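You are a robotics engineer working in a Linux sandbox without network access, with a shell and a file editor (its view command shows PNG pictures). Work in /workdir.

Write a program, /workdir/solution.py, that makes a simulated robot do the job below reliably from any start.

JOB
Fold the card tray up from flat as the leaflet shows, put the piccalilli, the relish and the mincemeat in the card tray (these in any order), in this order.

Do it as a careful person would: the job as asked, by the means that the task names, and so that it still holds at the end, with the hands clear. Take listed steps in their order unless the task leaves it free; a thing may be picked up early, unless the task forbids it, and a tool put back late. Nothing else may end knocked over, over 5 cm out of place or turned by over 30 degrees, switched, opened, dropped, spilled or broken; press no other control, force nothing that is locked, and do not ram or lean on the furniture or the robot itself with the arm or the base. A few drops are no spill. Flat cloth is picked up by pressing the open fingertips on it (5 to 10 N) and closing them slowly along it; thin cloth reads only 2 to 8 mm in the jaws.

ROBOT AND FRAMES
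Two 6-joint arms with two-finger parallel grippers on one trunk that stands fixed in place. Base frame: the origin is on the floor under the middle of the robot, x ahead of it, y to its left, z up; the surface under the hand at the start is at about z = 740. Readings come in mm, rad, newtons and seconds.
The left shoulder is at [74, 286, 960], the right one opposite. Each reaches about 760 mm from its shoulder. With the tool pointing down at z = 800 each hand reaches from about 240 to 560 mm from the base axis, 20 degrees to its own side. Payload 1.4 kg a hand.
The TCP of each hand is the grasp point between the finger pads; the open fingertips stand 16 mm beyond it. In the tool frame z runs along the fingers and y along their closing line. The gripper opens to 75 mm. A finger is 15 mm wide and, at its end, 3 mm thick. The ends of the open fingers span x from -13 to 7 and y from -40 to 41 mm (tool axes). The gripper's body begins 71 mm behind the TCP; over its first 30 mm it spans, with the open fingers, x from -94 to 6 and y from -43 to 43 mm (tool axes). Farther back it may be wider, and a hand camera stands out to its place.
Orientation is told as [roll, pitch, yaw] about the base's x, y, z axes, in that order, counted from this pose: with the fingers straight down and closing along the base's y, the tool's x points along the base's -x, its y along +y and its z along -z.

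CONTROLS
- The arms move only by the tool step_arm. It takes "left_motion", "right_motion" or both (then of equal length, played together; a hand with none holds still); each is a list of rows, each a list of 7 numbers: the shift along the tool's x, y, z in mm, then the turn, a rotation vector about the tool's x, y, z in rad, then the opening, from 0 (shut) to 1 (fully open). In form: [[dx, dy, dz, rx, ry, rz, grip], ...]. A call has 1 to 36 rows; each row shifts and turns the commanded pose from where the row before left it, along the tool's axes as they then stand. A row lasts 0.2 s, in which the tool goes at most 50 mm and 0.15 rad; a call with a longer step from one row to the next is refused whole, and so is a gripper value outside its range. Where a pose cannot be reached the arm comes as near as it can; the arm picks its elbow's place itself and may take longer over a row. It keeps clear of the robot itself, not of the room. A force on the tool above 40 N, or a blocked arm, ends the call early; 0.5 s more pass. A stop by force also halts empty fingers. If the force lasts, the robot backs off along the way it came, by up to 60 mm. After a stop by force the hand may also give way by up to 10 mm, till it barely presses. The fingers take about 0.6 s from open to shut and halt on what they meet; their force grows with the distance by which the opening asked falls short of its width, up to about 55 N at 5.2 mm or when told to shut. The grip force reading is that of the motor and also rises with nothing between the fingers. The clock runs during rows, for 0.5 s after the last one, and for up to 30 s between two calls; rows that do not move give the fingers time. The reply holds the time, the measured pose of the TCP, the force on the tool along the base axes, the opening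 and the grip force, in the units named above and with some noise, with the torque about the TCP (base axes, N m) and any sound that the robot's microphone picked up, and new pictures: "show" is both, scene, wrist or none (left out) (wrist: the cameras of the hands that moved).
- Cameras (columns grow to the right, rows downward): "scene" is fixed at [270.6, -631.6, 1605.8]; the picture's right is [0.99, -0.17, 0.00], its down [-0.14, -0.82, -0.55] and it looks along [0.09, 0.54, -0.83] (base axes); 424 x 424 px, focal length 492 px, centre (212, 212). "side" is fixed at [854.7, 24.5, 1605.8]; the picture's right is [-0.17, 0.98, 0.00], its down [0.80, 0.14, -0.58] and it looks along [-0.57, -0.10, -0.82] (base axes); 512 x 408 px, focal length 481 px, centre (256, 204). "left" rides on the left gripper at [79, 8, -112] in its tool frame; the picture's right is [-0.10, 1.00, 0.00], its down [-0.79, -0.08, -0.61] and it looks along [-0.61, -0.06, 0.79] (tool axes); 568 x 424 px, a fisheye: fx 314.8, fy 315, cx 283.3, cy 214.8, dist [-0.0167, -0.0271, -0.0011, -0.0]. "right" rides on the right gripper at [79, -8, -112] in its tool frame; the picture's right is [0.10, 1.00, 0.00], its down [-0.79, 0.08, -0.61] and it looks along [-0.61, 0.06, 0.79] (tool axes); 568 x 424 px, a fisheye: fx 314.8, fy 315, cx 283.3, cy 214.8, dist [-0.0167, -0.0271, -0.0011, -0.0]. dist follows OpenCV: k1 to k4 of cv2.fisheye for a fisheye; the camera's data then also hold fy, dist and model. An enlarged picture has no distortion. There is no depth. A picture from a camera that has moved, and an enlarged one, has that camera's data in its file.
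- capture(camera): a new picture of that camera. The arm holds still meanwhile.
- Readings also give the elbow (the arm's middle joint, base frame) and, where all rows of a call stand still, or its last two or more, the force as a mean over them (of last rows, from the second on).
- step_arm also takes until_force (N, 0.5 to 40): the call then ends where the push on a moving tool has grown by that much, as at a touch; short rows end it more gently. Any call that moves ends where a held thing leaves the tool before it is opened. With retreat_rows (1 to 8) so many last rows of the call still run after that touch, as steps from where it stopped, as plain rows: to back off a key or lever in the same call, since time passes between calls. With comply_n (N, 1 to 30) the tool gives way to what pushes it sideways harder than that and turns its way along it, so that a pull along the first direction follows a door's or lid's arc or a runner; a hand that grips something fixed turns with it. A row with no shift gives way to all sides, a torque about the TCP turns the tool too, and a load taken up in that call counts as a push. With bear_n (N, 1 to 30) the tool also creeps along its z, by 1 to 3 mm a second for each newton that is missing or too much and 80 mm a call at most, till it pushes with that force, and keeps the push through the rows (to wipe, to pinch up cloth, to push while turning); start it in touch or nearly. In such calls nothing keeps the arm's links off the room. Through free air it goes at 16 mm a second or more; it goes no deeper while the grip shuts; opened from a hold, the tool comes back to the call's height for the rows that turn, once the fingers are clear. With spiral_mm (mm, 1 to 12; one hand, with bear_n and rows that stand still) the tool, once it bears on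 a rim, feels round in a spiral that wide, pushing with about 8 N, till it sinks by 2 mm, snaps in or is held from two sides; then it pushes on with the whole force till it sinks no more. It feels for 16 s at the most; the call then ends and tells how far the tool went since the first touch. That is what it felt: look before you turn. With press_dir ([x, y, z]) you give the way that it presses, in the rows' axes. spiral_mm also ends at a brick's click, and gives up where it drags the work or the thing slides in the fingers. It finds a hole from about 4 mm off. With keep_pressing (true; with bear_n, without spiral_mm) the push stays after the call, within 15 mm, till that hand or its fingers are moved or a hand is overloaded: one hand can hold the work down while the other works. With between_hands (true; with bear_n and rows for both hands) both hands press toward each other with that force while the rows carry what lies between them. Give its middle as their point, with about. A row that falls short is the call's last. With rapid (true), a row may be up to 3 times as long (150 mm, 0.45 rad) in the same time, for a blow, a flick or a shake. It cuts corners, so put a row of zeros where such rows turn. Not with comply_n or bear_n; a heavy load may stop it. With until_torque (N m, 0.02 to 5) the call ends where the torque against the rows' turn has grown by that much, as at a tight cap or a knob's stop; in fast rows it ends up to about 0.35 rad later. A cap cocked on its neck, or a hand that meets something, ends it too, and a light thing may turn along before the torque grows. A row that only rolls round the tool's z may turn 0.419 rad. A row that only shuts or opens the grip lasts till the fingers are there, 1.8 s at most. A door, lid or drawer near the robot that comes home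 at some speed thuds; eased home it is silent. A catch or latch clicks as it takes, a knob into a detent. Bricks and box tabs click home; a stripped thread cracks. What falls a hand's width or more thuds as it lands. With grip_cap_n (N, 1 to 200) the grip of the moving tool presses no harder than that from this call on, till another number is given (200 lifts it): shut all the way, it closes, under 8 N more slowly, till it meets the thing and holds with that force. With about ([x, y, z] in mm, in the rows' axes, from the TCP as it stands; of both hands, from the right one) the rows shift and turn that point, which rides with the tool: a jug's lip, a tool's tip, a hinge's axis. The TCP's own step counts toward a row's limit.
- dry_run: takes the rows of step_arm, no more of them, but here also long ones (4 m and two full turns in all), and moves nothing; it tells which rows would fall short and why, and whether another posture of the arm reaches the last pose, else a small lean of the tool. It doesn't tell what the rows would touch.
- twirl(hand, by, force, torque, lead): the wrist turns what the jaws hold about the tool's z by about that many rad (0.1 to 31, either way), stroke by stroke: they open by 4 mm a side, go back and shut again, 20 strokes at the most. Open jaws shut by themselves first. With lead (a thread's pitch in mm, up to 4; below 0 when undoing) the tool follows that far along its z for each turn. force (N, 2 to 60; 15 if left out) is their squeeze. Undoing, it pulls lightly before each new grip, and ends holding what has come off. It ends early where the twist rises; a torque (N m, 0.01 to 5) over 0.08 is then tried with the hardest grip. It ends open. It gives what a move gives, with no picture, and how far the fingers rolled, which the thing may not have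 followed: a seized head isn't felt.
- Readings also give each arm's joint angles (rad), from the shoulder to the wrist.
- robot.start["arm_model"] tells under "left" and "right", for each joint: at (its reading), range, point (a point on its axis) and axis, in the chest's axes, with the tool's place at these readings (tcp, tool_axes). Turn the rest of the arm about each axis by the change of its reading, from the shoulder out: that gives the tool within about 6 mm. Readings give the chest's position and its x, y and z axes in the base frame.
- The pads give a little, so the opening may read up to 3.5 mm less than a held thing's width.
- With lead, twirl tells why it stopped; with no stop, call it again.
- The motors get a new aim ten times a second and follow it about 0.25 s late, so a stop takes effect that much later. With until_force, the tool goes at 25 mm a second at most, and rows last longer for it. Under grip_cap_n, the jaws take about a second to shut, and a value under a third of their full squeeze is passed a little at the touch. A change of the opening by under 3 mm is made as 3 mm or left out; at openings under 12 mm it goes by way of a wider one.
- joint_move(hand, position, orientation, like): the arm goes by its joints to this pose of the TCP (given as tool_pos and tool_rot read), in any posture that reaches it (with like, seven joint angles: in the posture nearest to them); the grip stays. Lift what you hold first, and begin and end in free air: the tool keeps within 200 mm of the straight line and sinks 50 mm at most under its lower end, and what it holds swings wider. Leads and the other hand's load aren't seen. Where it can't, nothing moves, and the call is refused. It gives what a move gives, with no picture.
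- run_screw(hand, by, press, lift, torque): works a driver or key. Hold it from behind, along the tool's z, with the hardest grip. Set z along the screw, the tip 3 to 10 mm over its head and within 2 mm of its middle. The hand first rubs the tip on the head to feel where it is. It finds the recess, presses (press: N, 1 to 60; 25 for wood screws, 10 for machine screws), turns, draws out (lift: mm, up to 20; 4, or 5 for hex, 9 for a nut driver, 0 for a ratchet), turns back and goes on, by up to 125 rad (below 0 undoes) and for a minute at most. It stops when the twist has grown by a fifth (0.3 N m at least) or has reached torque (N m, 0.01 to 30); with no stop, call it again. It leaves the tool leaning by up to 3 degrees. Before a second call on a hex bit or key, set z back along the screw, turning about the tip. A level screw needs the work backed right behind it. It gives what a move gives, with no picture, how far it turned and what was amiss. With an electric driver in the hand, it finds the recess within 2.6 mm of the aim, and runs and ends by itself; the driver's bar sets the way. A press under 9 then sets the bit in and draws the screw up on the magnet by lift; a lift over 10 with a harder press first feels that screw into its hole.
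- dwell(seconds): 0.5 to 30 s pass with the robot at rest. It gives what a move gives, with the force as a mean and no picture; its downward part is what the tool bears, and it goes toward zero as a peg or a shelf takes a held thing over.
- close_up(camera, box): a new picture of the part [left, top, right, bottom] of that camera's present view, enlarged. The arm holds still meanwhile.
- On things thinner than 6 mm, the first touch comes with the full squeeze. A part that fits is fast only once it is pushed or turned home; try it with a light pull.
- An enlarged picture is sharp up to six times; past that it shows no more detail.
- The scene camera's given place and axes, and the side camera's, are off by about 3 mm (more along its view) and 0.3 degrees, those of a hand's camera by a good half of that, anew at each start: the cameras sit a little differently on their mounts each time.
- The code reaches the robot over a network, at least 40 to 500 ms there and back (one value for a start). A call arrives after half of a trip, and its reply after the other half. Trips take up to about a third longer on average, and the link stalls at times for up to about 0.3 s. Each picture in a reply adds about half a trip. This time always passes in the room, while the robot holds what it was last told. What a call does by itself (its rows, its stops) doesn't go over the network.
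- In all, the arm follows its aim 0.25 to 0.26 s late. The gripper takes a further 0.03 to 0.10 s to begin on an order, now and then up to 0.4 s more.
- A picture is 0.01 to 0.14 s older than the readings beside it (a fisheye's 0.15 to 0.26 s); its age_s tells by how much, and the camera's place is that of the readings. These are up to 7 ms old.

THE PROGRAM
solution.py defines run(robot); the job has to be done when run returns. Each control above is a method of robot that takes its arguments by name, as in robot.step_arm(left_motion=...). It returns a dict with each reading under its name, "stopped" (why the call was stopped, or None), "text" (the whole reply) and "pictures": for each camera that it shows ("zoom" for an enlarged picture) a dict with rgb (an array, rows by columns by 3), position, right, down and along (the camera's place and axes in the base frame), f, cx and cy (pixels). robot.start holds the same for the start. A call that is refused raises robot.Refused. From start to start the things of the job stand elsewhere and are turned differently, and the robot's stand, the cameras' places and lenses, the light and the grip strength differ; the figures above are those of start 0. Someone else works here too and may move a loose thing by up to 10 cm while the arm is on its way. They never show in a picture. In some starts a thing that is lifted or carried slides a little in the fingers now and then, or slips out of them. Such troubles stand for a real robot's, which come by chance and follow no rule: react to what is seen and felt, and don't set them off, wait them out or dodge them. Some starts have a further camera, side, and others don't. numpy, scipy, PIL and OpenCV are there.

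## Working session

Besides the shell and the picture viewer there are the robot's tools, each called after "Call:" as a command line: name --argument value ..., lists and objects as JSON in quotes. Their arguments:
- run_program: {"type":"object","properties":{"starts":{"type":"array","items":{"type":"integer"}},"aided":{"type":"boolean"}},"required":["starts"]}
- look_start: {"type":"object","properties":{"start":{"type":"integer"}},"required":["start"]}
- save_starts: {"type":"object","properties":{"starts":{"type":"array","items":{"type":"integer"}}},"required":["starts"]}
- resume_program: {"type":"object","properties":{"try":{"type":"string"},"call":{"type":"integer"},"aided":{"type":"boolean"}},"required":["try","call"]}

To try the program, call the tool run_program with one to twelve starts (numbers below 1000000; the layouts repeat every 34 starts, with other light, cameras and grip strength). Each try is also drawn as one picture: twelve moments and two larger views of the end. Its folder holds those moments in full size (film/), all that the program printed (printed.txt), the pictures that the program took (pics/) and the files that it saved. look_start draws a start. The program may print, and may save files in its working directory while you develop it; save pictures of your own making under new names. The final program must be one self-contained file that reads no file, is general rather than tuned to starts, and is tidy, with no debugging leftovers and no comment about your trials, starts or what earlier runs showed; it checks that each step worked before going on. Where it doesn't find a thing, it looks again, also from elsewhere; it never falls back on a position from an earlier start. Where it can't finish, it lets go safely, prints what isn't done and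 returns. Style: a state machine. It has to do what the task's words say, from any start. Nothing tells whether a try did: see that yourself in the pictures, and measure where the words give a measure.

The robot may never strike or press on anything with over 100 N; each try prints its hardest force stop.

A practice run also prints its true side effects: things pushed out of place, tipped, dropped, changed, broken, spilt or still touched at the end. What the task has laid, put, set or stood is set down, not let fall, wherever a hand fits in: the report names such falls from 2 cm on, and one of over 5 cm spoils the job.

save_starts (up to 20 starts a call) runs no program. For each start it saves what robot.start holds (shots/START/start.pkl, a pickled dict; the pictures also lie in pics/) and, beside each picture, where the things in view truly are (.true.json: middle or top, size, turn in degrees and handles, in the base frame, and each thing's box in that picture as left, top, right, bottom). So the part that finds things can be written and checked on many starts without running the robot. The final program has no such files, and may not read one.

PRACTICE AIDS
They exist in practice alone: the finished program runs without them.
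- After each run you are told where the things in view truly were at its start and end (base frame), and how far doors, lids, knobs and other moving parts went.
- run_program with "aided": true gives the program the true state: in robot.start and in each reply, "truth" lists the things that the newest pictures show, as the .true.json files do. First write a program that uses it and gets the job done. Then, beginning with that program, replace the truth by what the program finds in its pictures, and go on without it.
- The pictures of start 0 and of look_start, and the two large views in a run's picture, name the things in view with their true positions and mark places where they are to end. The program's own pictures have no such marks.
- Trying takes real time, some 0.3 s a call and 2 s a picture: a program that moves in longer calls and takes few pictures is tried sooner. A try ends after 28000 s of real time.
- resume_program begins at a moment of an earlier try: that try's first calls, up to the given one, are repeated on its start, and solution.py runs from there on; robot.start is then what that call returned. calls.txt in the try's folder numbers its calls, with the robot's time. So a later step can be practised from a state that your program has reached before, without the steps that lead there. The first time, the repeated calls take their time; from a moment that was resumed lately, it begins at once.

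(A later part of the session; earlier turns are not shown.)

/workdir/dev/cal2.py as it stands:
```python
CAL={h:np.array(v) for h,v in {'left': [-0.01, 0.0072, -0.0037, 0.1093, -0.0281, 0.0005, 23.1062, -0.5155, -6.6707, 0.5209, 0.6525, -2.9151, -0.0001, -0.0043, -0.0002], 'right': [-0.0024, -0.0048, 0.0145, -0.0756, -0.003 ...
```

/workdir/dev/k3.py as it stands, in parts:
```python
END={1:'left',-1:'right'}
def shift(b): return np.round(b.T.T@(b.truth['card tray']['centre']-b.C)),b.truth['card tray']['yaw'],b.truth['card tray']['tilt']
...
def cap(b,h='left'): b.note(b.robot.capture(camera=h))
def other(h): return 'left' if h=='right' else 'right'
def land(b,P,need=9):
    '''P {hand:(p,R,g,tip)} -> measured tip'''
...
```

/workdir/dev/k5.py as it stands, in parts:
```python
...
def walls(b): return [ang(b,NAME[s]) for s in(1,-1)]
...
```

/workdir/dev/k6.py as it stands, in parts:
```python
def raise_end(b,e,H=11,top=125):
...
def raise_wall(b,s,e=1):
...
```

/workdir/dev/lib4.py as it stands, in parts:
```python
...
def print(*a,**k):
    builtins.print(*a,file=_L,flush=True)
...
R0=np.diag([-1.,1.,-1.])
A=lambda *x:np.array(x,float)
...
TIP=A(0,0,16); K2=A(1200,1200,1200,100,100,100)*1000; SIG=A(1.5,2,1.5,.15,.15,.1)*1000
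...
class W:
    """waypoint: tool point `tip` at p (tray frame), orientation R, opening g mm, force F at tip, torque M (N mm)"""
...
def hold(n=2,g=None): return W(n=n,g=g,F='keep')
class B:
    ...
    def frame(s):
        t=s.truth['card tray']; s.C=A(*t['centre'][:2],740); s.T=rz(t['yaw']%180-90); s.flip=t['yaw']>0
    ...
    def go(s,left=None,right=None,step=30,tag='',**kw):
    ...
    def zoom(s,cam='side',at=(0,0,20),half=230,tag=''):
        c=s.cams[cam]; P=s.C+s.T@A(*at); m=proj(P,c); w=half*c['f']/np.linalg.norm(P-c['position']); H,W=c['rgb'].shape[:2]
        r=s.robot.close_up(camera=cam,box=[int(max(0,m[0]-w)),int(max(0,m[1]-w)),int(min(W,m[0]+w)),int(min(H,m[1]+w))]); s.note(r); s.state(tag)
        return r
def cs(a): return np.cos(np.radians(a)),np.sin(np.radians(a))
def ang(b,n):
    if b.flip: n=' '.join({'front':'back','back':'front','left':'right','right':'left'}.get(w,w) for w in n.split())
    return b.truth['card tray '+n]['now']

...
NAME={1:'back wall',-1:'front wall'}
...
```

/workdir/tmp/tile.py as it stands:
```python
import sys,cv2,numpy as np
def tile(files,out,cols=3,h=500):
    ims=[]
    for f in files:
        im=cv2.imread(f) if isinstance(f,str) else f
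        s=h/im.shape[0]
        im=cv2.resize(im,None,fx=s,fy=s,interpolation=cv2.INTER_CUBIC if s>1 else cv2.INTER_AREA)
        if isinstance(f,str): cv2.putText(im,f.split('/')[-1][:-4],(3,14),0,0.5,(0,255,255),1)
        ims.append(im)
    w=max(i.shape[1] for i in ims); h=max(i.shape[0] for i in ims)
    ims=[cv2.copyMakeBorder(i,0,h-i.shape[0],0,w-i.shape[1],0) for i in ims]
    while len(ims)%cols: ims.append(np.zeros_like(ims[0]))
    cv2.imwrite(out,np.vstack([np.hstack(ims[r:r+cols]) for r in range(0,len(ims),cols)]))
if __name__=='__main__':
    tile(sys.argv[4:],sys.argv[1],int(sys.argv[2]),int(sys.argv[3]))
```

```bash
cd /workdir; cat dev/lib4.py; cat dev/cal2.py; cat dev/k3.py
```

```text
import numpy as np, cv2, pickle, builtins
from scipy.spatial.transform import Rotation as Rot
np.set_printoptions(precision=1,suppress=True,linewidth=170)
_L=open('log.txt','w')
def print(*a,**k):
    builtins.print(*a,file=_L,flush=True)
REC=[]
R0=np.diag([-1.,1.,-1.])
A=lambda *x:np.array(x,float)
def rv(v): return cv2.Rodrigues(np.array(v,float))[0]
def rx(d): return rv([np.radians(d),0,0])
def ry(d): return rv([0,np.radians(d),0])
def rz(d): return rv([0,0,np.radians(d)])
def logr(R): return Rot.from_matrix(R).as_rotvec()
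def pose(r,h): return np.array(r[h+'_tool_pos'],float),Rot.from_euler('xyz',r[h+'_tool_rot']).as_matrix()@R0
SIDE={'left':1,'right':-1}
LO=np.array([-2.58,-1.536,0.035,-1.536,-1.536,-2.059]);HI=np.array([2.58,2.059,3.054,1.536,1.536,2.059])
FORE=np.hypot(60,245);BEND=np.arctan2(60,245)
def fk(q,h):
    a,b,c=q[1],q[1]+q[2]-BEND,q[1]+q[2]+q[3]
    r=20+264*np.sin(a)+FORE*np.sin(b)+74*np.sin(c); z=960+264*np.cos(a)+FORE*np.cos(b)+74*np.cos(c)
    R=rv([0,0,q[0]])@rv([0,c,0])@rv([q[4],0,0])@rv([0,0,q[5]])
    return A(60+r*np.cos(q[0]),300*SIDE[h]+r*np.sin(q[0]),z)+R@[44,0,166.3],R
def ik(p,R,h):
    w=p-R@[44,0,166.3]-[60,300*SIDE[h],960]; q0=np.arctan2(w[1],w[0]); M=rv([0,0,-q0])@R
    q4=np.arcsin(np.clip(-M[1,2],-1,1)); c=np.arctan2(M[0,2],M[2,2])%(2*np.pi); q5=np.arctan2(M[1,0],M[1,1])
    r=np.hypot(w[0],w[1])-20-74*np.sin(c); z=w[2]-74*np.cos(c); d=np.hypot(r,z)
    e=np.arccos(np.clip((d*d-264**2-FORE**2)/(2*264*FORE),-1,1)); a=np.arctan2(r,z)-np.arctan2(FORE*np.sin(e),264+FORE*np.cos(e))
    q=A(q0,a,e+BEND,c-a-e-BEND,q4,q5)
    return q,min((q-LO).min(),(HI-q).min(),(264+FORE-d)/100)
def proj(P,c):
    q=(np.asarray(P,float)-np.array(c['position']))@np.array([c['right'],c['down'],c['along']]).T
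    if c.get('model')=='fisheye':
        r=np.hypot(q[...,0],q[...,1])+1e-9; t=np.arctan2(r,q[...,2]); k=c['dist']
        d=t*(1+k[0]*t**2+k[1]*t**4+k[2]*t**6+k[3]*t**8)/r
        return np.stack([c['cx']+c['f']*q[...,0]*d,c['cy']+c['fy']*q[...,1]*d],-1)
    return np.stack([c['cx']+c['f']*q[...,0]/q[...,2],c['cy']+c['f']*q[...,1]/q[...,2]],-1)
def mount(h):
    s=SIDE[h]
    return A(79,8*s,-112),Rot.from_matrix([[-0.0975*s,-0.7867,-0.6096],[0.9952,-0.077*s,-0.0597*s],[0,-0.6125,0.7904]]).as_matrix()

KQ=A(300,380,330,10,11,8)*1000
TIP=A(0,0,16); K2=A(1200,1200,1200,100,100,100)*1000; SIG=A(1.5,2,1.5,.15,.15,.1)*1000
def jac(q,h):
    p,R=fk(q,h); J=np.zeros((6,6))
    for i in range(6):
        p1,R1=fk(q+1e-5*np.eye(6)[i],h); J[:,i]=np.r_[p1-p,logr(R1@R.T)]/1e-5
    return J
class W:
    """waypoint: tool point `tip` at p (tray frame), orientation R, opening g mm, force F at tip, torque M (N mm)"""
    def __init__(s,p=None,R=None,g=None,n=1,tip=None,F=None,M=None): s.p,s.R,s.g,s.n,s.tip,s.F,s.M=p,R,g,n,tip,F,M
def hold(n=2,g=None): return W(n=n,g=g,F='keep')
class B:
    def __init__(s,robot,cal=None,dz=(0,0)):
        s.robot=robot; s.r=robot.start; res=s.r.get('t',1)>0
        if res: s.r=robot.dwell(seconds=.5)
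        s.cmd={h:pose(s.r,h) for h in SIDE}; s.dz=dict(zip(SIDE,dz))
        s.g={h:min(75,s.r[h+'_width']) for h in SIDE}; s.truth={}; s.th=cal or {h:np.zeros(15) for h in SIDE}
        s.note(s.r); s.C=A(0,0,740); s.T=np.eye(3); s.cams=dict(robot.start.get('pictures') or {})
        s.goal={h:s.true(h,*s.cmd[h]) for h in SIDE}; s.load={h:np.zeros(6) for h in SIDE}; s.tip={h:TIP for h in SIDE}; s.bq={h:np.zeros(6) for h in SIDE}; s.bn={h:np.zeros(6) for h in SIDE}
        if res:
            for c in('scene','side'): r=robot.capture(camera=c); s.note(r); s.cams.update(r['pictures'])
    def frame(s):
        t=s.truth['card tray']; s.C=A(*t['centre'][:2],740); s.T=rz(t['yaw']%180-90); s.flip=t['yaw']>0
    def note(s,r):
        if 'left_tool_pos' in r: s.r=r
        for x in r.get('truth') or []: s.truth[x['name']]=x
    def torque(s,h):
        q=ik(*pose(s.r,h),h)[0]; J=jac(q,h); return J,-J.T@np.r_[s.r[h+'_wrist_force'],1000*A(*s.r[h+'_wrist_torque'])]
    def force(s,h,tip=None):
        J,t=s.torque(h); r=pose(s.r,h)[1]@(s.tip[h] if tip is None else tip); G=J[:3].T+J[3:].T@np.cross(r,np.eye(3)).T
        return s.T.T@np.linalg.lstsq(G/SIG[:,None],t/SIG,rcond=None)[0]
    def true(s,h,p,R,dq=0):
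        P,Q=fk(ik(p,R,h)[0]+s.th[h][:6]+dq,h); return P+s.th[h][6:9]+[0,0,s.dz[h]],Q
    def read(s,h,P,Q,w,bq=0):
        q,m=ik(P-s.th[h][6:9]-[0,0,s.dz[h]],Q,h); q=q-s.th[h][:6]+bq
        if w.any(): q=q+jac(q,h).T@w*(1/KQ+1/K2)
        m=min(m+.03,(q-LO).min(),(HI-q).min())
        if m<0.0: print('   LIMIT',h,P,np.degrees(q),round(m,2)); raise SystemExit
        return fk(q,h)
    def now(s,h,tip=TIP,goal=False):
        P,Q=s.goal[h] if goal else s.true(h,*pose(s.r,h),-s.torque(h)[1]/K2); return s.T.T@(P+Q@tip-s.C),s.T.T@Q
    def rows(s,h,ways,step):
        p,R=s.cmd[h]; g=s.g[h]; out=[]; P,Q=s.goal[h]; w0=s.load[h]; b0=s.bq[h]
        for w in ways:
            keep=isinstance(w.F,str)
            tip=s.tip[h] if keep else TIP if w.tip is None else A(*w.tip); G=g if w.g is None else w.g; s.tip[h]=tip
            t0=P+Q@tip; t1=t0 if w.p is None else s.C+s.T@A(*w.p); Q1=Q if w.R is None else s.T@w.R; a=logr(Q.T@Q1)
            if keep: w1=w0
            else:
                F=np.zeros(3) if w.F is None else s.T@A(*w.F); w1=np.r_[F,np.cross(Q1@tip,F)+(0 if w.M is None else s.T@A(*w.M))]
            b1=s.bn[h] if w1.any() else np.zeros(6); e=s.read(h,t1-Q1@tip,Q1,w1,b1)
            n=int(max(w.n,np.ceil(np.linalg.norm(e[0]-p)/step),np.ceil(np.linalg.norm(t1-t0)/step),np.ceil(np.linalg.norm(logr(R.T@e[1]))/.11)))
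            for k in range(1,n+1):
                Qk=Q@rv(a*k/n); Pk=t0+(t1-t0)*k/n-Qk@tip; wk=w0+(w1-w0)*k/n; p1,R1=s.read(h,Pk,Qk,wk,b0+(b1-b0)*k/n)
                out.append(([float(x) for x in(*(R.T@(p1-p)),*logr(R.T@R1),np.clip((g+(G-g)*k/n)/75,0,1))],(p1,R1),(Pk,Qk),wk)); p,R=p1,R1
            P,Q,g,w0,b0=Pk,Qk,G,w1,b1; s.bq[h]=b1; s.bn[h]=b1
        return out
    def go(s,left=None,right=None,step=30,tag='',**kw):
        rows={h:s.rows(h,w,step) for h,w in(('left',left),('right',right)) if w}
        n=max(map(len,rows.values()))
        for h,v in rows.items(): v+=[([0,0,0,0,0,0,v[-1][0][6]],*v[-1][1:])]*(n-len(v))
        for i in range(0,n,36):
            r=s.robot.step_arm(**{h+'_motion':[x[0] for x in v[i:i+36]] for h,v in rows.items()},**kw); s.note(r)
            short='out of reach' in r['text']
            if r['stopped'] or short: break
        for h,v in rows.items():
            _,s.cmd[h],s.goal[h],s.load[h]=v[-1]; s.g[h]=v[-1][0][6]*75
            p,R=s.now(h,s.tip[h]); c,Q=s.now(h,s.tip[h],True)
            if tag or r['stopped']: print(tag,h[0],'p',p,'e',p-c,'ea',np.degrees(logr(R@Q.T)),'F',s.force(h),'w',r[h+'_width'],'gf',r[h+'_grip_force'],(r['stopped'] or '')[:60])
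        for h in SIDE:
            if r['stopped'] or (short and h in rows): s.cmd[h]=pose(r,h); s.goal[h]=s.true(h,*s.cmd[h]); s.load[h]=np.zeros(6); s.bq[h]=s.bn[h]=np.zeros(6)
        x=[l[:150] for l in r['text'].split('\n') if not l.startswith(('stops so','t:','left_','right_','chest','left joints','right joints','stopped'))]
        if x: print('  TEXT',x)
        if short: raise SystemExit
        return r
    def fix(s,h,gain=.8):
        P,Q=s.goal[h]; qg=ik(P-s.th[h][6:9]-[0,0,s.dz[h]],Q,h)[0]-s.th[h][:6]; e=qg-ik(*pose(s.r,h),h)[0]+s.torque(h)[1]/K2
        e[:3]=0; e=np.sign(e)*np.maximum(abs(e)-.005,0); s.bn[h]=np.clip(s.bq[h]+gain*e,-.25,.25)
    def touch(s,P,z=3):
        '''P: {hand:(X,Y,R)}'''
        s.go(**{h:[W((X,Y,z+50),R,0),W((X,Y,z+10),n=2),W((X,Y,z),n=5,F=(0,0,-20)),hold()] for h,(X,Y,R) in P.items()})
        for h in P:
            F=s.r[h+'_wrist_force'][2]; zz=s.now(h)[0][2]; d=z-zz; s.dz[h]+=d; print('touch',h,'z',round(zz,1),'F',F,'dz',round(s.dz[h],1))
            s.goal[h]=(s.goal[h][0]+[0,0,d],s.goal[h][1])
    def state(s,tag=''):
        t=s.truth['card tray']; f={'f':'b','b':'f','l':'r','r':'l'} if s.flip else {}
        print('  ==',tag,' '.join(''.join(f.get(w[0],w[0]) for w in n.split()[2:])+'='+str(round(x['now'])) for n,x in sorted(s.truth.items()) if 'now' in x and abs(x['now'])>.5),np.round(s.T.T@(t['centre']-s.C)),t['yaw'],t['tilt'])
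    def see(s,cam,tag=''):
        r=s.robot.capture(camera=cam); s.note(r); s.state(tag); return r
    def zoom(s,cam='side',at=(0,0,20),half=230,tag=''):
        c=s.cams[cam]; P=s.C+s.T@A(*at); m=proj(P,c); w=half*c['f']/np.linalg.norm(P-c['position']); H,W=c['rgb'].shape[:2]
        r=s.robot.close_up(camera=cam,box=[int(max(0,m[0]-w)),int(max(0,m[1]-w)),int(min(W,m[0]+w)),int(min(H,m[1]+w))]); s.note(r); s.state(tag)
        return r
def cs(a): return np.cos(np.radians(a)),np.sin(np.radians(a))
def ang(b,n):
    if b.flip: n=' '.join({'front':'back','back':'front','left':'right','right':'left'}.get(w,w) for w in n.split())
    return b.truth['card tray '+n]['now']

def drag(b,x,y,yaw=90,half=95):
    for it in range(3):
        b.frame(); D=b.T.T@(A(x,y,740)-b.C); dy=yaw-90-np.degrees(logr(b.T)[2])
        if np.linalg.norm(D)<9 and abs(dy)<3: break
        p0={h:A(-25,half*s,3) for h,s in SIDE.items()}; p1={h:D+rz(dy)@p0[h] for h in SIDE}; R=b.T.T@R0
        if it==0: b.touch({h:(*p0[h][:2],R) for h in SIDE})
        else: b.go(**{h:[W(p0[h]+[0,0,50],R,0),W(p0[h]+[0,0,7],n=2),W(p0[h],n=3,F=(0,0,-10))] for h in SIDE})
        u={h:(p1[h]-p0[h])/np.linalg.norm(p1[h]-p0[h]) for h in SIDE}
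        at=lambda h,n:W(p1[h],rz(dy)@R,n=n,F=4.5*u[h]+[0,0,-10])
        b.go(**{h:[W(p0[h],n=3,F=4*u[h]+[0,0,-10]),at(h,10),hold()] for h in SIDE},tag='dr')
        for h in SIDE: b.fix(h,1)
        b.go(**{h:[at(h,4),hold()] for h in SIDE},tag='dr')
        b.go(**{h:[W(n=3),W(p1[h]+[0,0,70],n=3)] for h in SIDE})
        b.see('right','dragged')
    b.frame()
NAME={1:'back wall',-1:'front wall'}
def Mw(a,a0=0,k=11): return k*max(0,min(a-a0,a-.65*max(0,a-15.5)))
CAL={h:np.array(v) for h,v in {'left': [-0.01, 0.0072, -0.0037, 0.1093, -0.0281, 0.0005, 23.1062, -0.5155, -6.6707, 0.5209, 0.6525, -2.9151, -0.0001, -0.0043, -0.0002], 'right': [-0.0024, -0.0048, 0.0145, -0.0756, -0.0034, 0.0028, -14.6687, -0.3514, -2.1094, 0.9548, -0.7604, -5.3515, -0.0013, -0.0019, 0.0002]}.items()}
END={1:'left',-1:'right'}
def shift(b): return np.round(b.T.T@(b.truth['card tray']['centre']-b.C)),b.truth['card tray']['yaw'],b.truth['card tray']['tilt']
def chain(b,e): return [ang(b,END[e]+' '+n) for n in('outer wall','wall top','inner wall')]
def tipof(c):
    t=np.cumsum(c); return A(113.3,0)+sum(l*A(*cs(a)) for l,a in zip((48,6.8,46.1),t))
def cap(b,h='left'): b.note(b.robot.capture(camera=h))
def other(h): return 'left' if h=='right' else 'right'
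def land(b,P,need=9):
    '''P {hand:(p,R,g,tip)} -> measured tip'''
    d={h:9 for h in P}; w=lambda h,dz,n:W(A(*P[h][0])+[0,0,dz],P[h][1],P[h][2],n,P[h][3])
    b.go(**{h:[w(h,35,1),w(h,10,2),w(h,-d[h],4),hold()] for h in P})
    for i in range(4):
        T=[h for h in P if -b.force(h)[2]<need]
        if not T: break
        for h in T: d[h]+=3
        b.go(**{h:[w(h,-d[h],2),hold(1)] for h in T})
    o={h:b.now(h,b.tip[h])[0] for h in P}; print('land',*[(h[0],o[h],d[h],round(b.force(h)[2])) for h in P]); return o
```

```bash
cd /workdir; cat dev/k5.py; cat dev/k6.py; cat dev/e33.py; cat tmp/mk.sh tmp/log.sh; cat tmp/chk.py; cat tmp/r7.py
```

```text
YAW={'right':rz(90)@R0,'left':rz(-90)@R0}
def walls(b): return [ang(b,NAME[s]) for s in(1,-1)]
def wpose(h,s,a,hinge=None,Y=0,g=0,n=3,ov=30,F=None,M=0,xl=20,side=0):
    """pinch of long wall s at world angle a"""
    x,z=hinge or (s*56,1.5); c,sn=cs(a); r=48.5-ov
    return W((x+s*(r*c+side*sn),Y+SIDE[h]*(r-18.5)*np.tan(np.radians(xl)),z+r*sn-side*c),ry(s*(90-a))@rx(-SIDE[h]*xl)@YAW[h],g,n,None,F,(0,-s*M,0))
def roll_up(b,N=10,h='left'):
    b.frame(); o=other(h); w=42; tip=A(1,-SIDE[h]*w/2,16); RH=ry(5)@rx(-20*SIDE[o])@YAW[o]; ht=A(7,0,16)
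    def wk(x,z,ph,F=None,n=3): return W((x,0,z),ry(ph)@YAW[h],w,n,tip,None if F is None else (F[0],0,F[1]))
    def ho(z,F=None,n=3): return W((*p[:2],z),RH,0,n,ht,F)
    L=land(b,{h:((-113,0,0),ry(-6)@YAW[h],w,tip),o:((84,0,3),RH,0,ht)}); p,q=L[o],L[h]; z0=q[2]
    b.go(**{h:[wk(q[0],z0,-6,(0,-6),2),wk(-105,z0,-6,(N*.8,-6),5),hold()],o:[ho(p[2],(0,0,-21),2),ho(p[2],(-N*.5,0,-21),5),hold()]},tag='push')
    dx=b.now(h,tip)[0][0]+105
    if dx>12: raise SystemExit
    def arc(th,n=3,k=1):
        c,s=cs(th); n_=N*k*.85; t=min(2.2,th/15*2.2)*k
        return wk(56.5-161.5*c+dx,z0+161.5*s,np.interp(th,[0,20],[-6,0]),(n_*c+t*s,-n_*s+t*c),n)
    for ths in((2,5,10),(15,21,27),(35,44)):
        b.go(**{h:[arc(t) for t in ths]+[hold(1)]}); cap(b,h); a=walls(b); print('th',ths[-1],a,b.now(h,tip)[0],b.force(h),*shift(b))
        if a[0]<ths[-1]*.4-2: raise SystemExit
    b.go(**{h:[arc(32,k=.6),arc(20,k=.2),wk(-125+dx,55,0),hold(1)]}); cap(b,h); print('rel',walls(b),*shift(b))
    hinge=lambda t:(56.5+dx-113*cs(t)[0],1.5+113*cs(t)[1])
    b.go(**{h:[wpose(h,-1,48,hinge(15),g=75,ov=-10,side=12),wpose(h,-1,48,hinge(15),g=75,side=12),wpose(h,-1,48,hinge(17),n=6),hold(2)]},tag='pinch'); cap(b,h); print('pinch',walls(b),*shift(b))
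    b.go(**{h:[wpose(h,-1,a,hinge(t),F=(2.5*cs(t)[1],0,0)) for t,a in((30,52),(45,60),(60,68),(78,78))]+[hold(2)]},tag='roll'); cap(b,h); print('roll',walls(b),*shift(b)); b.zoom()
    b.go(**{h:[wpose(h,-1,a,hinge(t)) for t,a in((60,70),(42,62))]})
    b.go(**{o:[ho(p[2],None,2),W(p+[10,-10,40]),W(p+[20,-150,110])]})
    b.go(**{h:[wpose(h,-1,a,hinge(t),M=250) for t,a in((28,70),(14,85))]+[wpose(h,-1,105,hinge(0),M=300,F=(0,0,-4)),hold(1)]},tag='lay'); cap(b,h); print('lay',walls(b),*shift(b))
    b.go(**{h:[wpose(h,-1,65,hinge(0),n=6),wpose(h,-1,65,hinge(0),g=45),hold(2),wpose(h,-1,65,hinge(0),g=45,ov=-30),W((-80,200,140),YAW[h])]}); cap(b,h); print('rel',walls(b),*shift(b))
def overbend(b,s,top,h='right',dx=0):
    b.frame(); a=ang(b,NAME[s]); a1=max(a,72 if s>0 else 55); sd=40*np.sin(np.radians(a1-a))*.6
    b.go(**{h:[wpose(h,s,a1,g=55,ov=-50,side=sd),wpose(h,s,a1,g=55,ov=0,side=sd),wpose(h,s,a1,g=55,ov=32,side=sd),wpose(h,s,a1,n=6,ov=32),hold(2)]},tag='pinch'); cap(b,h); print('pinch',walls(b),*shift(b))
    b.go(**{h:[wpose(h,s,x,(s*56+dx,1.5),M=300,F=(0,0,-4),n=4) for x in(100,top)]+[hold(5)]},tag='over'); cap(b,h); print('over',walls(b),*shift(b)); b.zoom()
    b.go(**{h:[wpose(h,s,x,n=4) for x in(110,85)]+[wpose(h,s,85,g=45),hold(2),wpose(h,s,85,g=45,ov=-40)]}); cap(b,h); print('rel',walls(b),*shift(b))
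def raise_end(b,e,H=11,top=125):
    b.frame(); h=END[e]; o=other(h); w=42; tip=A(1,e*w/2,16)
    def wk(u,z,ph,F=None,n=3): return W((0,e*u,z),rx(e*ph)@R0,w,n,tip,None if F is None else (0,e*F[0],F[1]))
    def ho(z,F=None,n=3): return W((*p[:2],z),R0,0,n,None,F)
    b.go(**{h:[W((0,e*200,110),R0,w)],o:[W((0,-e*95,110),R0,0)]})
    L=land(b,{h:((0,e*221,0),rx(-6*e)@R0,w,tip),o:((0,-e*95,3),R0,0,TIP)}); p,q=L[o],L[h]; z0=q[2]
    b.go(**{h:[wk(e*q[1],z0,-6,(0,-6),2),wk(214,z0,-6,(-H,-6),5),hold()],o:[ho(p[2],(0,0,-20),2),ho(p[2],(0,e*H*.5,-20),5),hold()]})
    du=e*b.now(h,tip)[0][1]-214.2
    if du<-12: print('missed',du); raise SystemExit
    def arc(th,n=2,k=1):
        c,s=cs(th); N=k*np.interp(th,[25,60],[H,7]); T=k*np.interp(th,[0,15,60],[1,1.5,2]); r=np.interp(th,[15,50],[50,46])
        return wk(214.2-r+r*c+du,z0+r*s,np.interp(th,[0,20,70],[-6,8,0]),(-N*c-T*s,-N*s+T*c),n)
    b.go(**{h:[arc(t,3) for t in(7,15,25,35,45)]+[arc(t) for t in(60,75,90,105,top)]+[hold(2)]}); cap(b,h); print('top',du,chain(b,e),b.now(h,tip)[0],b.force(h),*shift(b))
    b.go(**{h:[arc(105,k=.5),arc(85,k=0),wk(175+du,75,0),wk(200,110,0)],o:[hold(6),ho(p[2],None,2),ho(60),W((0,-e*200,130))]}); cap(b,h); print('rel',chain(b,e),*shift(b))
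def lean(e,th,lam=0): return rx(e*(th-90))@ry(lam)@R0
def raise_wall(b,s,e=1):
    b.frame(); h=END[e]; o=other(h); c=chain(b,e); th=sum(c); t=np.cumsum(c); H=A(113.3,1.5)+48*A(*cs(t[0]))+6.8*A(*cs(t[1]))
    rho,lam,aw,top=(-60,15,80,142) if s>0 else (28,-32,48,135)
    piv=A(-s*105,0,0)
    def hp(ov=30,g=0,r=0,n=3,th=th):
        p=H+(46.1-ov)*A(*cs(th)); P=A((30-ov)*np.tan(np.radians(lam)),e*p[0],p[1])
        return W(piv+ry(r)@(P-piv)+[0,0,2*(r!=0)],ry(r)@lean(e,th,lam),g,n)
    b.go(**{h:[hp(-40,36),hp(0,36),hp(30,36),hp(n=4),hold(2)]},tag='handle'); cap(b,h); print('handle',chain(b,e),*shift(b))
    hinge=lambda r:(-s*105+s*161.5*cs(abs(r))[0],1.5+161.5*cs(abs(r))[1]); Y=-e*15
    sd=30*np.sin(np.radians(aw-abs(rho)))
    wp=lambda *a,**k:wpose(o,s,*a,Y=Y,**k)
    b.go(**{h:[hp(r=rho*k/4) for k in(1,2,3,4)]+[hold(1)]},tag='roll')
    b.go(**{o:[wp(aw,hinge(rho),ov=-35,g=70,side=sd)]}); b.zoom(at=(0,0,60)); print('roll',chain(b,e),walls(b),*shift(b),'want',piv+ry(rho)@(A(0,0,1.5)-piv))
    b.go(**{o:[wp(aw,hinge(rho),g=70,side=sd),wp(aw,hinge(rho),n=6),hold(2)]},tag='pinch'); cap(b,h); print('pinch',walls(b),*shift(b))
    b.go(**{h:[hp(g=36,r=rho),hold(1),hp(-30,36,r=rho),W((0,e*260,170),R0)]})
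    b.go(**{o:[wp(aw+(95-aw)*k/4,hinge(rho*(1-k/4)),M=50*k) for k in(1,2,3,4)]+[wp(a,(s*56-(s<0)*15,1.5),M=220,F=(0,0,-4),n=4) for a in(115,top)]+[hold(5)]},tag='over'); cap(b,h); print('over',walls(b),*shift(b)); b.zoom()
    b.go(**{o:[wp(x,n=4) for x in(110,82)]+[wp(82,g=45),hold(2),wp(82,g=45,ov=-40),W((0,-e*200,150),YAW[o])]}); cap(b,h); print('rel',walls(b),chain(b,e),*shift(b))
def run(robot):
    b=B(robot,CAL,(3.1,3.4)); b.frame()
    b.go(left=[W((-40,220,130))],right=[W((40,-200,130))])
    raise_end(b,1); b.go(right=[W((0,-200,200),YAW['right'])])
    raise_wall(b,1); raise_wall(b,-1); b.zoom()
#!/bin/bash
cd /workdir; cat dev/lib4.py dev/cal2.py dev/k3.py dev/k4.py "$@" > solution.py; python3 -m py_compile solution.py
#!/bin/bash
cd /workdir; d=$(ls -d runs/*|tail -1); echo $d; cut -c1-190 $d/log.txt|tail -${1:-60}; grep -A12 Traceback $d/printed.txt|tail -6; tail -1 $d/calls.txt|cut -c1-60
exec(open('/workdir/tmp/fitc.py').read().split("o=pickle")[0]+"def frames"+open('/workdir/tmp/fitc.py').read().split("def frames")[1].split("if __name__")[0])
CP=np.load('caps.npy'); CP[7:,7]+=8
RB=rz(90)@R0; LB=rz(-90)@R0; YAW={'right':RB,'left':LB}
def cmdpose(h,C,T,p,R,tip=TIP,F=(0,0,0)):
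    P=C+T@A(*p); Q=T@R; q,m=ik(P-Q@tip,Q,h); F=T@A(*F); q=q+jac(q,h).T@np.r_[F,np.cross(Q@tip,F)]*(1/KQ+1/K2)
    return fk(q,h),np.degrees(min(m+.5 if m>0 else m,(q-LO).min(),(HI-q).min()))
def body(P,h):
    W=world([frames(*P,h)],CP); t=np.linspace(0,1,6)[:,None,None,None]; a,b=[W[0]+np.einsum('ncij,cj->nci',W[1],CP[:,k:k+3]) for k in(1,4)]; p=a+(b-a)*t
    d=np.hypot(np.maximum(p[...,0]-136,0),np.maximum(p[...,2]-845,0))-CP[:,7]-25
    return d[:,:,3:].min()
def two(C,T,L,R):
    (pl,ml),(pr,mr)=cmdpose('left',C,T,*L),cmdpose('right',C,T,*R)
    if min(ml,mr)<-25: return '   unreach   '
    try: d=clear(world([frames(*pl,'left')],CP),world([frames(*pr,'right')],CP),CP,True)[0]
    except AssertionError: return '   unreach   '
    return '%3d m%2d,%2d b%3d'%(d.min(),ml,mr,min(body(pl,'left'),body(pr,'right')))
exec(open('/workdir/tmp/chk.py').read())
lean=lambda e,th,lam=0: rx(e*(th-90))@ry(lam)@R0
for xc,yc,yaw in((373,-50,70),(400,0,70),(400,-40,75),(400,0,80),(400,-40,80),(400,-40,90)):
    C=A(xc,yc,740);T=rz(yaw-90); o=[]
    o+=[two(C,T,((0,142,38),R0,A(1,21,16),(0,2,-7)),((0,-95,3),R0,TIP,(0,5,-20)))]
    for s,(rho,lam,aw) in((1,(-60,15,80)),(-1,(30,-15,48))):
        piv=A(-s*105,0,0); L=(piv+ry(rho)@(A(0,175,16)-piv),ry(rho)@lean(1,65,lam)); hx,hz=(-s*105+s*161.5*cs(abs(rho))[0],161.5*cs(abs(rho))[1])
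        for r in(83,18): o+=[two(C,T,L,((hx+s*r*cs(aw)[0],-15-(r-18)*.36,hz+r*cs(aw)[1]),ry(s*(90-aw))@rx(20)@RB))]
    print(xc,yc,yaw,*[x+' |' for x in o])
```

```bash
cd /workdir; sed -i 's/(-60,15,80,142) if s>0/(-58,0,80,142) if s>0/' dev/k6.py; cat > dev/e34.py <<'E'
def run(robot):
    b=B(robot,CAL,(3.1,3.4)); b.frame()
    raise_wall(b,1); raise_wall(b,-1); b.zoom()
E
tmp/mk.sh dev/k5.py dev/k6.py dev/e34.py
```

```text
(no output)
```

Call:
resume_program --try "056_start2" --call 27 --aided true

```text
start 2: the program ran to its end; ended at 130 s after 30 calls; force stops 0; side effects: none; picture: runs/057_start2/film.png
truly, at the start (base frame, mm): card tray middle [433.0, -54.0, 741.0], turned 94.0 degrees; piccalilli middle [446.0, 307.0, 775.0], turned -116.0 degrees; card tray inside top [429.0, -54.0, 743.0], turned 94.0 degrees; relish middle [494.0, -391.0, 775.0], turned -99.0 degrees; mincemeat middle [315.0, -364.0, 775.0], turned -59.0 degrees; card tray right back ear middle [345.0, 75.0, 741.0], turned to -0.0 degrees (shut 90.0, open 0.0); card tray back wall middle [353.0, -60.0, 741.0], turned to -0.0 degrees (shut 90.0, open 0.0); card tray right outer wall middle [424.0, 83.0, 741.0], turned to 0.0 degrees (shut 90.0, open 0.0); card tray right wall top middle [422.0, 110.0, 741.0], turned to -0.0 degrees (shut 90.0, open 0.0); card tray right inner wall middle [420.0, 137.0, 741.0], turned to -0.0 degrees (shut 90.0, open 0.0); card tray left back ear middle [363.0, -194.0, 741.0], turned to 0.0 degrees (shut 90.0, open 0.0); card tray left inner wall middle [446.0, -245.0, 741.0], turned to -0.0 degrees (shut 90.0, open 0.0); card tray right front ear middle [503.0, 85.0, 741.0], turned to 0.0 degrees (shut 90.0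, open 0.0); card tray left wall top middle [445.0, -219.0, 741.0], turned to -0.0 degrees (shut 90.0, open 0.0); card tray left outer wall middle [443.0, -191.0, 741.0], turned to 0.0 degrees (shut 90.0, open 0.0); card tray front wall middle [514.0, -49.0, 741.0], turned to -0.0 degrees (shut 90.0, open 0.0)
truly, at the end (base frame, mm): card tray middle [372.0, -47.0, 741.0], turned 71.0 degrees; piccalilli middle [446.0, 307.0, 775.0], turned -116.0 degrees; card tray inside top [368.0, -46.0, 743.0], turned 71.0 degrees; relish middle [494.0, -391.0, 775.0], turned -99.0 degrees; mincemeat middle [315.0, -364.0, 775.0], turned -59.0 degrees; card tray left inner wall middle [310.0, -228.0, 742.0], turned to -0.1 degrees (shut 90.0, open 0.0); card tray left back ear middle [268.0, -154.0, 763.0], turned to -0.2 degrees (shut 90.0, open 0.0); card tray left wall top middle [318.0, -203.0, 742.0], turned to -0.1 degrees (shut 90.0, open 0.0); card tray left front ear middle [387.0, -195.0, 763.0], turned to -1.1 degrees (shut 90.0, open 0.0); card tray left outer wall middle [327.0, -177.0, 742.0], turned to 0.3 degrees (shut 90.0, open 0.0); card tray right inner wall middle [430.0, 122.0, 763.0], turned to 61.7 degrees (shut 90.0, open 0.0); card tray right wall top middle [425.0, 109.0, 742.0], turned to 2.3 degrees (shut 90.0, open 0.0); card tray right front ear middle [475.0, 60.0, 763.0], turned to -1.1 degrees (shut 90.0, open 0.0); card tray right back ear middle [355.0, 101.0, 763.0], turned to -0.2 degrees (shut 90.0, open 0.0); card tray right outer wall middle [416.0, 83.0, 742.0], turned to 0.3 degrees (shut 90.0, open 0.0); card tray back wall middle [311.0, -26.0, 765.0], turned to 72.7 degrees (shut 90.0, open 0.0)
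truly, parts that move: card tray right back ear turns from 90 (shut) to 0 (open) degrees: -0 at the start, -0.2 to 0.2 on the way, -0.2 at the end; card tray back wall turns from 90 (shut) to 0 (open) degrees: -0 at the start, -0 to 132.2 on the way, 72.7 at the end; card tray right outer wall turns from 90 (shut) to 0 (open) degrees: 0 at the start, -2.7 to 2.2 on the way, 0.3 at the end; card tray right wall top turns from 90 (shut) to 0 (open) degrees: -0 at the start, -0 to 4 on the way, 2.3 at the end; card tray right inner wall turns from 90 (shut) to 0 (open) degrees: -0 at the start, -0 to 117.6 on the way, 61.7 at the end; card tray left back ear turns from 90 (shut) to 0 (open) degrees: 0 at the start, -0.2 to 0 on the way, -0.2 at the end; card tray left inner wall turns from 90 (shut) to 0 (open) degrees: -0 at the start, -0.1 to -0 on the way, -0.1 at the end; card tray right front ear turns from 90 (shut) to 0 (open) degrees: 0 at the start, -3.7 to 0 on the way, -1.1 at the end
```

```bash
cd /workdir; tmp/log.sh; ls $(ls -d runs/*|tail -1)/pics
```

```text
runs/057_start2
handle l p [ -0.8 176.3  19. ] e [-0.8  1.2  2.7] ea [-0.1  0.  -0. ] F [ 0.2 -0.3 -0.5] w 2.0 gf 53.4 
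handle [-0.1, 0.8, 63.1] [-0.  1.  2.] 70.0 0
roll l p [-63.3 177.7  99.4] e [-0.2  2.6 -0.3] ea [0.3 0.5 0.2] F [-2.  -0.2  1. ] w 2.0 gf 53.0 
  ==  liw=64 low=-1 lwt=1 [-49.   0.  88.] 70.0 57
roll [-0.6, 1.4, 63.8] [0.0, 0.5] [-49.   0.  88.] 70.0 57 want [-50.6   0.   89.8]
pinch r p [-14.  -14.  156.9] e [2.2 1.  0.2] ea [ 0.5 -0.1 -0.7] F [-3.9 -3.  -1.5] w 4.5 gf 8.9 
pinch [16.8, 1.4] [-54.   0.  88.] 69.0 57
over r p [ 39.8 -14.2  14.8] e [-1.7  0.8  1.9] ea [ 1.5  0.4 -0.4] F [ 0.1 -0.7 -5.5] w 4.0 gf 6.2 
over [137.5, 1.3] [-7.  1.  1.] 71.0 0
  ==  fw=1 bw=138 rbe=-4 lbe=-4 liw=62 lwt=2 [-7.  1.  1.] 71.0 0
rel [75.9, 1.3] [0.1, 2.2, 61.7] [-2. -1.  1.] 70.0 0
handle l p [ -0.  176.   17.5] e [-0.   0.8  1.2] ea [-0.1  0.2 -0.1] F [ 2.4 -0.1 -2.1] w 2.0 gf 52.6 
handle [-0.0, 1.3, 62.5] [1. 1. 1.] 70.0 0
roll l p [ 17.4 176.   67.8] e [-2.6  0.9  2.1] ea [-0.1  0.5 -0.1] F [ 5.2 -0.1 -0.3] w 2.0 gf 53.0 
  ==  fw=1 bw=76 rbe=-1 row=1 lbe=-1 liw=57 lwt=1 [ 5.  3. 41.] 68.0 28
roll [0.3, 1.3, 57.2] [75.5, 1.2] [ 5.  3. 41.] 68.0 28 want [13.   0.  50.6]
pinch r p [-51.5 -16.7  90.9] e [-1.5 -1.7 -0.2] ea [-0.  -0.1  0.1] F [ 0.4 -2.3  2.6] w 3.5 gf 11.8 
pinch [75.5, 15.9] [13.  4. 48.] 71.0 28
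over r p [-56.1 -12.6  16.2] e [1.8 2.4 1.6] ea [ 1.  -0.6 -0.2] F [ 0.4  1.  -7.3] w 3.0 gf 8.7 
over [75.2, 132.1] [-5.  6.  1.] 70.0 0
  ==  fw=132 bw=75 rbe=-1 lbe=-1 liw=62 lwt=2 [-5.  6.  1.] 70.0 0
rel [75.2, 72.7] [0.3, 2.3, 61.7] [-0.  3.  1.] 71.0 0
  ==  fw=73 bw=75 rbe=-1 lbe=-1 liw=62 lwt=2 [-0.  3.  1.] 71.0 0
57 130.2 s close_up
040_scene.json
040_scene.png
041_side.json
041_side.png
044_left.json
044_left.png
048_zoom.json
048_zoom.png
050_left.json
050_left.png
055_left.json
055_left.png
056_zoom.json
056_zoom.png
059_left.json
059_left.png
062_left.json
062_left.png
066_zoom.json
066_zoom.png
068_left.json
068_left.png
072_left.json
072_left.png
074_zoom.json
074_zoom.png
077_left.json
077_left.png
078_zoom.json
078_zoom.png
```

```bash
cd /workdir; d=runs/057_start2/pics; python3 tmp/tile.py tmp/a.png 3 380 $d/048_zoom.png $d/056_zoom.png $d/066_zoom.png $d/074_zoom.png $d/078_zoom.png $d/077_left.png
```

```text
(no output)
```

View /workdir/tmp/a.png

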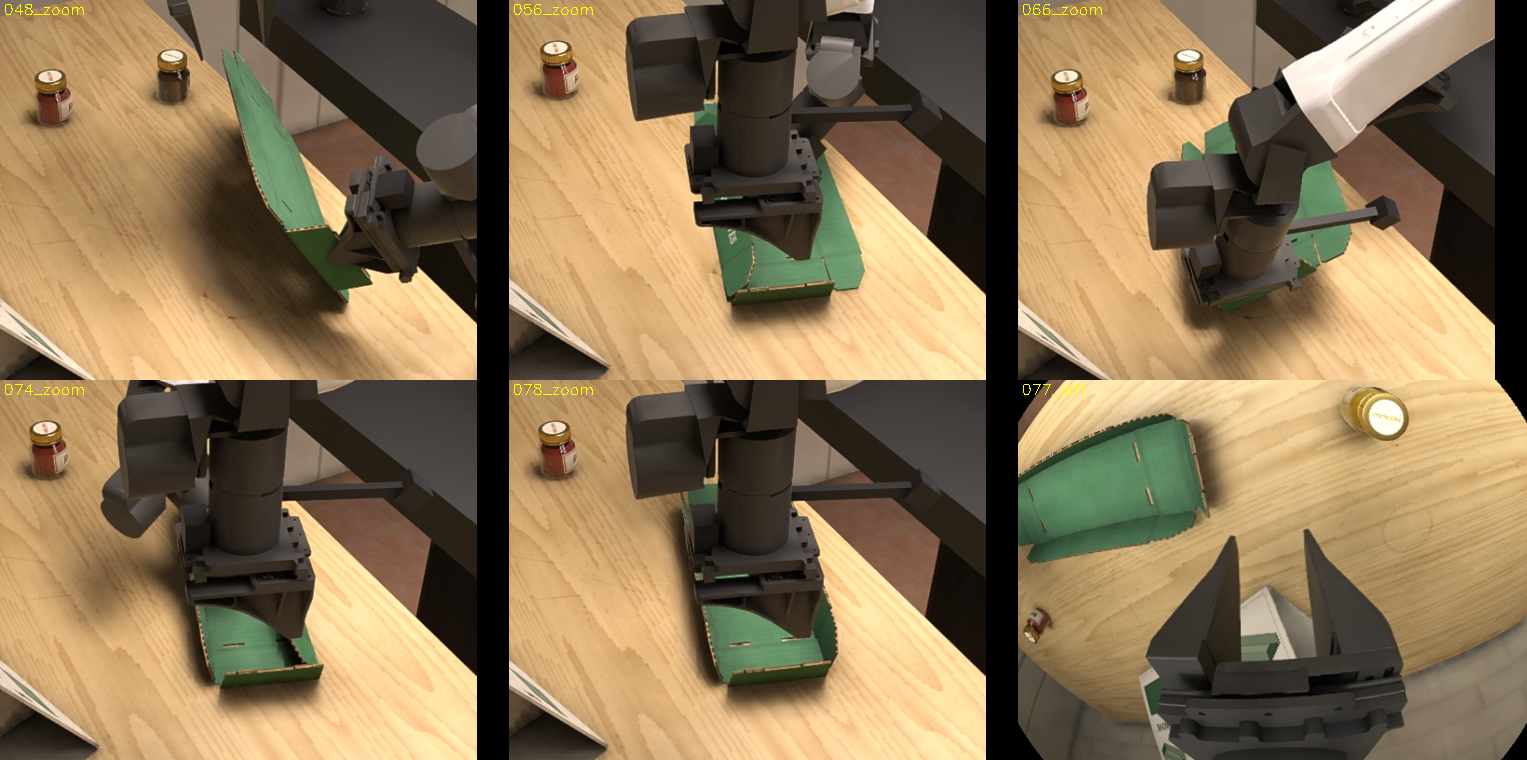

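```bash
cd /workdir; cat > dev/k7.py <<'E'
def ears(b): return [ang(b,END[e]+' '+NAME[s].split()[0]+' ear') for e in(1,-1) for s in(1,-1)]
def earpose(s,e,a,aw,g=0,n=3,up=0,ar=None,r=36,hgt=24,ah=None):
    Y=A(0,e,0); N=lambda w:A(s*cs(w)[0],0,cs(w)[1]); D=lambda a,w:Y*cs(a)[0]+A(-s*cs(w)[1],0,cs(w)[0])*cs(a)[1]
    ah=ah or aw; x=s*D(a if ar is None else ar,ah); z=-N(ah)
    return W(A(s*56.5,e*110,1.5)+r*D(a,aw)+hgt*N(aw)-up*z,np.c_[x,np.cross(z,x),z],g,n)
def fold_ears(b,e,top=147):
    b.frame(); h=END[e]; o=other(h)
    b.go(**{h:[W((0,e*200,130),R0,40)],o:[W((-10,-e*150,130),R0,0)]})
    p=land(b,{o:((-10,-e*80,3),R0,0,TIP)})[o]; b.go(**{o:[W(p,R0,0,2,None,(0,0,-14))]})
    for s in(1,-1):
        aw=ang(b,NAME[s]); ah=86 if s>0 else 82; P=lambda a,**k:earpose(s,e,a,**{'aw':ah,**k})
        b.go(**{h:[P(4,aw=aw,ah=ah,ar=28,g=40,up=60),P(4,aw=aw,ah=ah,ar=28,g=40),P(28,n=5),hold(2)]},tag='pinch'); cap(b,h); print('pinch',ears(b),walls(b),*shift(b))
        b.go(**{h:[P(a,n=2) for a in np.linspace(28,top,9)[1:]]+[hold(3)]},tag='top'); cap(b,h); print('top',ears(b),walls(b),*shift(b))
        b.go(**{h:[P(a,n=2) for a in(130,115,100,85)]+[P(85,g=24),hold(1),P(85,g=24,up=60)]}); cap(b,h); print('rel',ears(b),walls(b),*shift(b))
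    b.go(**{h:[W((0,e*200,140),R0)],o:[W(p,n=2),W(p+[0,0,90]),W((0,-e*200,140))]}); cap(b,h); print('done',ears(b),walls(b),*shift(b))
E
cat > dev/e35.py <<'E'
def run(robot):
    b=B(robot,CAL,(3.1,3.4)); b.frame()
    raise_end(b,-1); fold_ears(b,1); fold_ears(b,-1); b.go(left=[W((-60,330,200))],right=[W((0,-300,200))]); b.zoom()
E
tmp/mk.sh dev/k5.py dev/k6.py dev/k7.py dev/e35.py
```

```text
(no output)
```

Call:
resume_program --try "057_start2" --call 57 --aided true

```text
start 2: the program ran to its end; ended at 234 s after 39 calls; force stops 0; side effects: fete tray is still touched; fete tray left back ear is still touched; picture: runs/058_start2/film.png
truly, at the start (base frame, mm): card tray middle [433.0, -54.0, 741.0], turned 94.0 degrees; piccalilli middle [446.0, 307.0, 775.0], turned -116.0 degrees; card tray inside top [429.0, -54.0, 743.0], turned 94.0 degrees; relish middle [494.0, -391.0, 775.0], turned -99.0 degrees; mincemeat middle [315.0, -364.0, 775.0], turned -59.0 degrees; card tray right back ear middle [345.0, 75.0, 741.0], turned to -0.0 degrees (shut 90.0, open 0.0); card tray back wall middle [353.0, -60.0, 741.0], turned to -0.0 degrees (shut 90.0, open 0.0); card tray right outer wall middle [424.0, 83.0, 741.0], turned to 0.0 degrees (shut 90.0, open 0.0); card tray right wall top middle [422.0, 110.0, 741.0], turned to -0.0 degrees (shut 90.0, open 0.0); card tray right inner wall middle [420.0, 137.0, 741.0], turned to -0.0 degrees (shut 90.0, open 0.0); card tray left back ear middle [363.0, -194.0, 741.0], turned to 0.0 degrees (shut 90.0, open 0.0); card tray left inner wall middle [446.0, -245.0, 741.0], turned to -0.0 degrees (shut 90.0, open 0.0); card tray right front ear middle [503.0, 85.0, 741.0], turned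 to 0.0 degrees (shut 90.0, open 0.0); card tray left wall top middle [445.0, -219.0, 741.0], turned to -0.0 degrees (shut 90.0, open 0.0); card tray left outer wall middle [443.0, -191.0, 741.0], turned to 0.0 degrees (shut 90.0, open 0.0); card tray front wall middle [514.0, -49.0, 741.0], turned to -0.0 degrees (shut 90.0, open 0.0)
truly, at the end (base frame, mm): card tray middle [374.0, -42.0, 741.0], turned 73.0 degrees; piccalilli middle [446.0, 307.0, 775.0], turned -116.0 degrees; card tray inside top [370.0, -41.0, 743.0], turned 73.0 degrees; relish middle [494.0, -391.0, 775.0], turned -99.0 degrees; mincemeat middle [315.0, -364.0, 775.0], turned -59.0 degrees; card tray left back ear middle [307.0, -120.0, 767.0], turned to 131.2 degrees (shut 90.0, open 0.0); card tray right back ear middle [372.0, 77.0, 768.0], turned to 80.0 degrees (shut 90.0, open 0.0); card tray right outer wall middle [413.0, 89.0, 742.0], turned to 0.4 degrees (shut 90.0, open 0.0); card tray right front ear middle [445.0, 58.0, 769.0], turned to 75.0 degrees (shut 90.0, open 0.0); card tray left outer wall middle [335.0, -174.0, 742.0], turned to 0.5 degrees (shut 90.0, open 0.0); card tray left front ear middle [378.0, -164.0, 769.0], turned to 78.3 degrees (shut 90.0, open 0.0); card tray right wall top middle [421.0, 116.0, 742.0], turned to 2.2 degrees (shut 90.0, open 0.0); card tray back wall middle [316.0, -25.0, 765.0], turned to 81.2 degrees (shut 90.0, open 0.0); card tray right inner wall middle [425.0, 129.0, 763.0], turned to 61.4 degrees (shut 90.0, open 0.0); card tray left wall top middle [327.0, -200.0, 742.0], turned to 0.4 degrees (shut 90.0, open 0.0); card tray left inner wall middle [321.0, -219.0, 760.0], turned to 46.8 degrees (shut 90.0, open 0.0)
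truly, parts that move: card tray right back ear turns from 90 (shut) to 0 (open) degrees: -0 at the start, -0.2 to 148 on the way, 80 at the end; card tray back wall turns from 90 (shut) to 0 (open) degrees: -0 at the start, -0 to 132.2 on the way, 81.2 at the end; card tray right outer wall turns from 90 (shut) to 0 (open) degrees: 0 at the start, -2.7 to 2.2 on the way, 0.4 at the end; card tray right wall top turns from 90 (shut) to 0 (open) degrees: -0 at the start, -0 to 2.4 on the way, 2.2 at the end; card tray right inner wall turns from 90 (shut) to 0 (open) degrees: -0 at the start, -0 to 65.8 on the way, 61.4 at the end; card tray left back ear turns from 90 (shut) to 0 (open) degrees: 0 at the start, -0.2 to 131.2 on the way, 131.2 at the end; card tray left inner wall turns from 90 (shut) to 0 (open) degrees: -0 at the start, -0.4 to 90.3 on the way, 46.8 at the end; card tray right front ear turns from 90 (shut) to 0 (open) degrees: 0 at the start, -3.7 to 138.2 on the way, 75 at the end
```

```bash
cd /workdir; tmp/log.sh; ls $(ls -d runs/*|tail -1)/pics | grep png | tr '\n' ' '
```

```text
runs/058_start2
land ('r', array([  -1.3, -222. ,   -1.5]), 9, -20) ('l', array([-4.1, 96.9,  2.8]), 9, -13)
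top 1.4528923879645959 [1.4, 10.3, 90.3] [   3.2 -161.7   35.4] [ 0.7  4.1 -3.3] [2. 2. 1.] 72.0 0
rel [0.9, 0.5, 47.1] [2. 2. 1.] 72.0 0
land ('r', array([-10.2, -81.1,   2.1]), 9, -16)
pinch l p [ 49.6 143.2  22.5] e [ 8.3  1.4 -4.1] ea [-0.  -1.7 -0.7] F [-7.8  1.9  0.6] w 2.0 gf 52.8 
pinch [28.5, -0.2, -1.1, -0.2] [75.2, 72.5] [3. 2. 2.] 71.0 0
top l p [33.1 83.2 23.8] e [-5.5  3.4 -3. ] ea [ 0.1  0.2 -5. ] F [-4.9 -0.8 -1.9] w 2.5 gf 52.6 
top [138.2, -0.2, -1.1, -0.2] [83.5, 72.5] [-1.  4.  1.] 74.0 0
rel [75.1, -0.2, -1.1, -0.2] [76.0, 72.5] [-0.  4.  1.] 74.0 0
pinch l p [-50.4 142.8  25.7] e [-7.3  1.  -1.9] ea [ 0.1  1.3 -0.3] F [ 1.2  0.6 -0.2] w 2.0 gf 53.1 
pinch [75.0, 30.6, -1.1, -0.2] [76.0, 82.3] [-2.  5.  2.] 75.0 0
top l p [-40.2  78.7  26.4] e [ 0.3 -1.1 -1.6] ea [ 0.1 -0.5  1.1] F [-3.2  2.9 -0.9] w 2.0 gf 53.3 
top [75.0, 148.0, -1.1, -0.2] [75.9, 81.3] [-0.  4.  1.] 74.0 0
rel [75.0, 80.1, -1.1, -0.2] [75.9, 72.8] [-0.  4.  1.] 74.0 0
done [75.0, 80.1, -1.1, -0.2] [75.9, 72.8] [-0.  4.  1.] 74.0 0
land ('l', array([-12.5,  80.4,   3.1]), 9, -15)
pinch r p [  45.  -140.8   25.7] e [ 3.7  1.  -0.9] ea [ 0.3 -0.6  0.6] F [-2.6 -0.7  0.3] w 2.0 gf 52.8 
pinch [75.0, 80.0, 28.1, -0.2] [75.9, 72.7] [2. 1. 2.] 75.0 0
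top r p [ 38.9 -78.5  26.4] e [ 0.3  1.3 -0.4] ea [ 0.5 -0.8  3.3] F [-2.7 -2.4  0.4] w 2.2 gf 52.8 
top [75.0, 80.0, 143.4, -0.2] [84.9, 72.7] [0. 0. 1.] 74.0 0
rel [75.0, 80.0, 78.3, -0.2] [76.1, 72.7] [0. 0. 1.] 74.0 0
pinch r p [ -51.2 -145.7   26. ] e [-8.1 -3.9 -1.6] ea [-0.6  1.4  0.5] F [3.9 2.7 0.2] w 2.0 gf 52.7 
pinch [75.0, 80.0, 78.3, 29.7] [76.1, 82.3] [-2. -1.  2.] 73.0 0
top r p [-36.  -87.3  29.2] e [ 4.4 -7.5  1.2] ea [  1.9   0.3 -16.2] F [2.  2.6 0.6] w 2.0 gf 53.1 
  TEXT ['right hand out of reach, approached as far as the arm can: row 22 (row 22: the arm would meet the other arm; short by 3.0 mm and 0.087 rad)']
96 233.3 s step_arm
080_zoom.png 082_scene.png 083_side.png 090_right.png 092_right.png 098_left.png 101_left.png 103_left.png 106_left.png 108_left.png 111_left.png 113_left.png 119_right.png 121_right.png 124_right.png 126_right.png 
```

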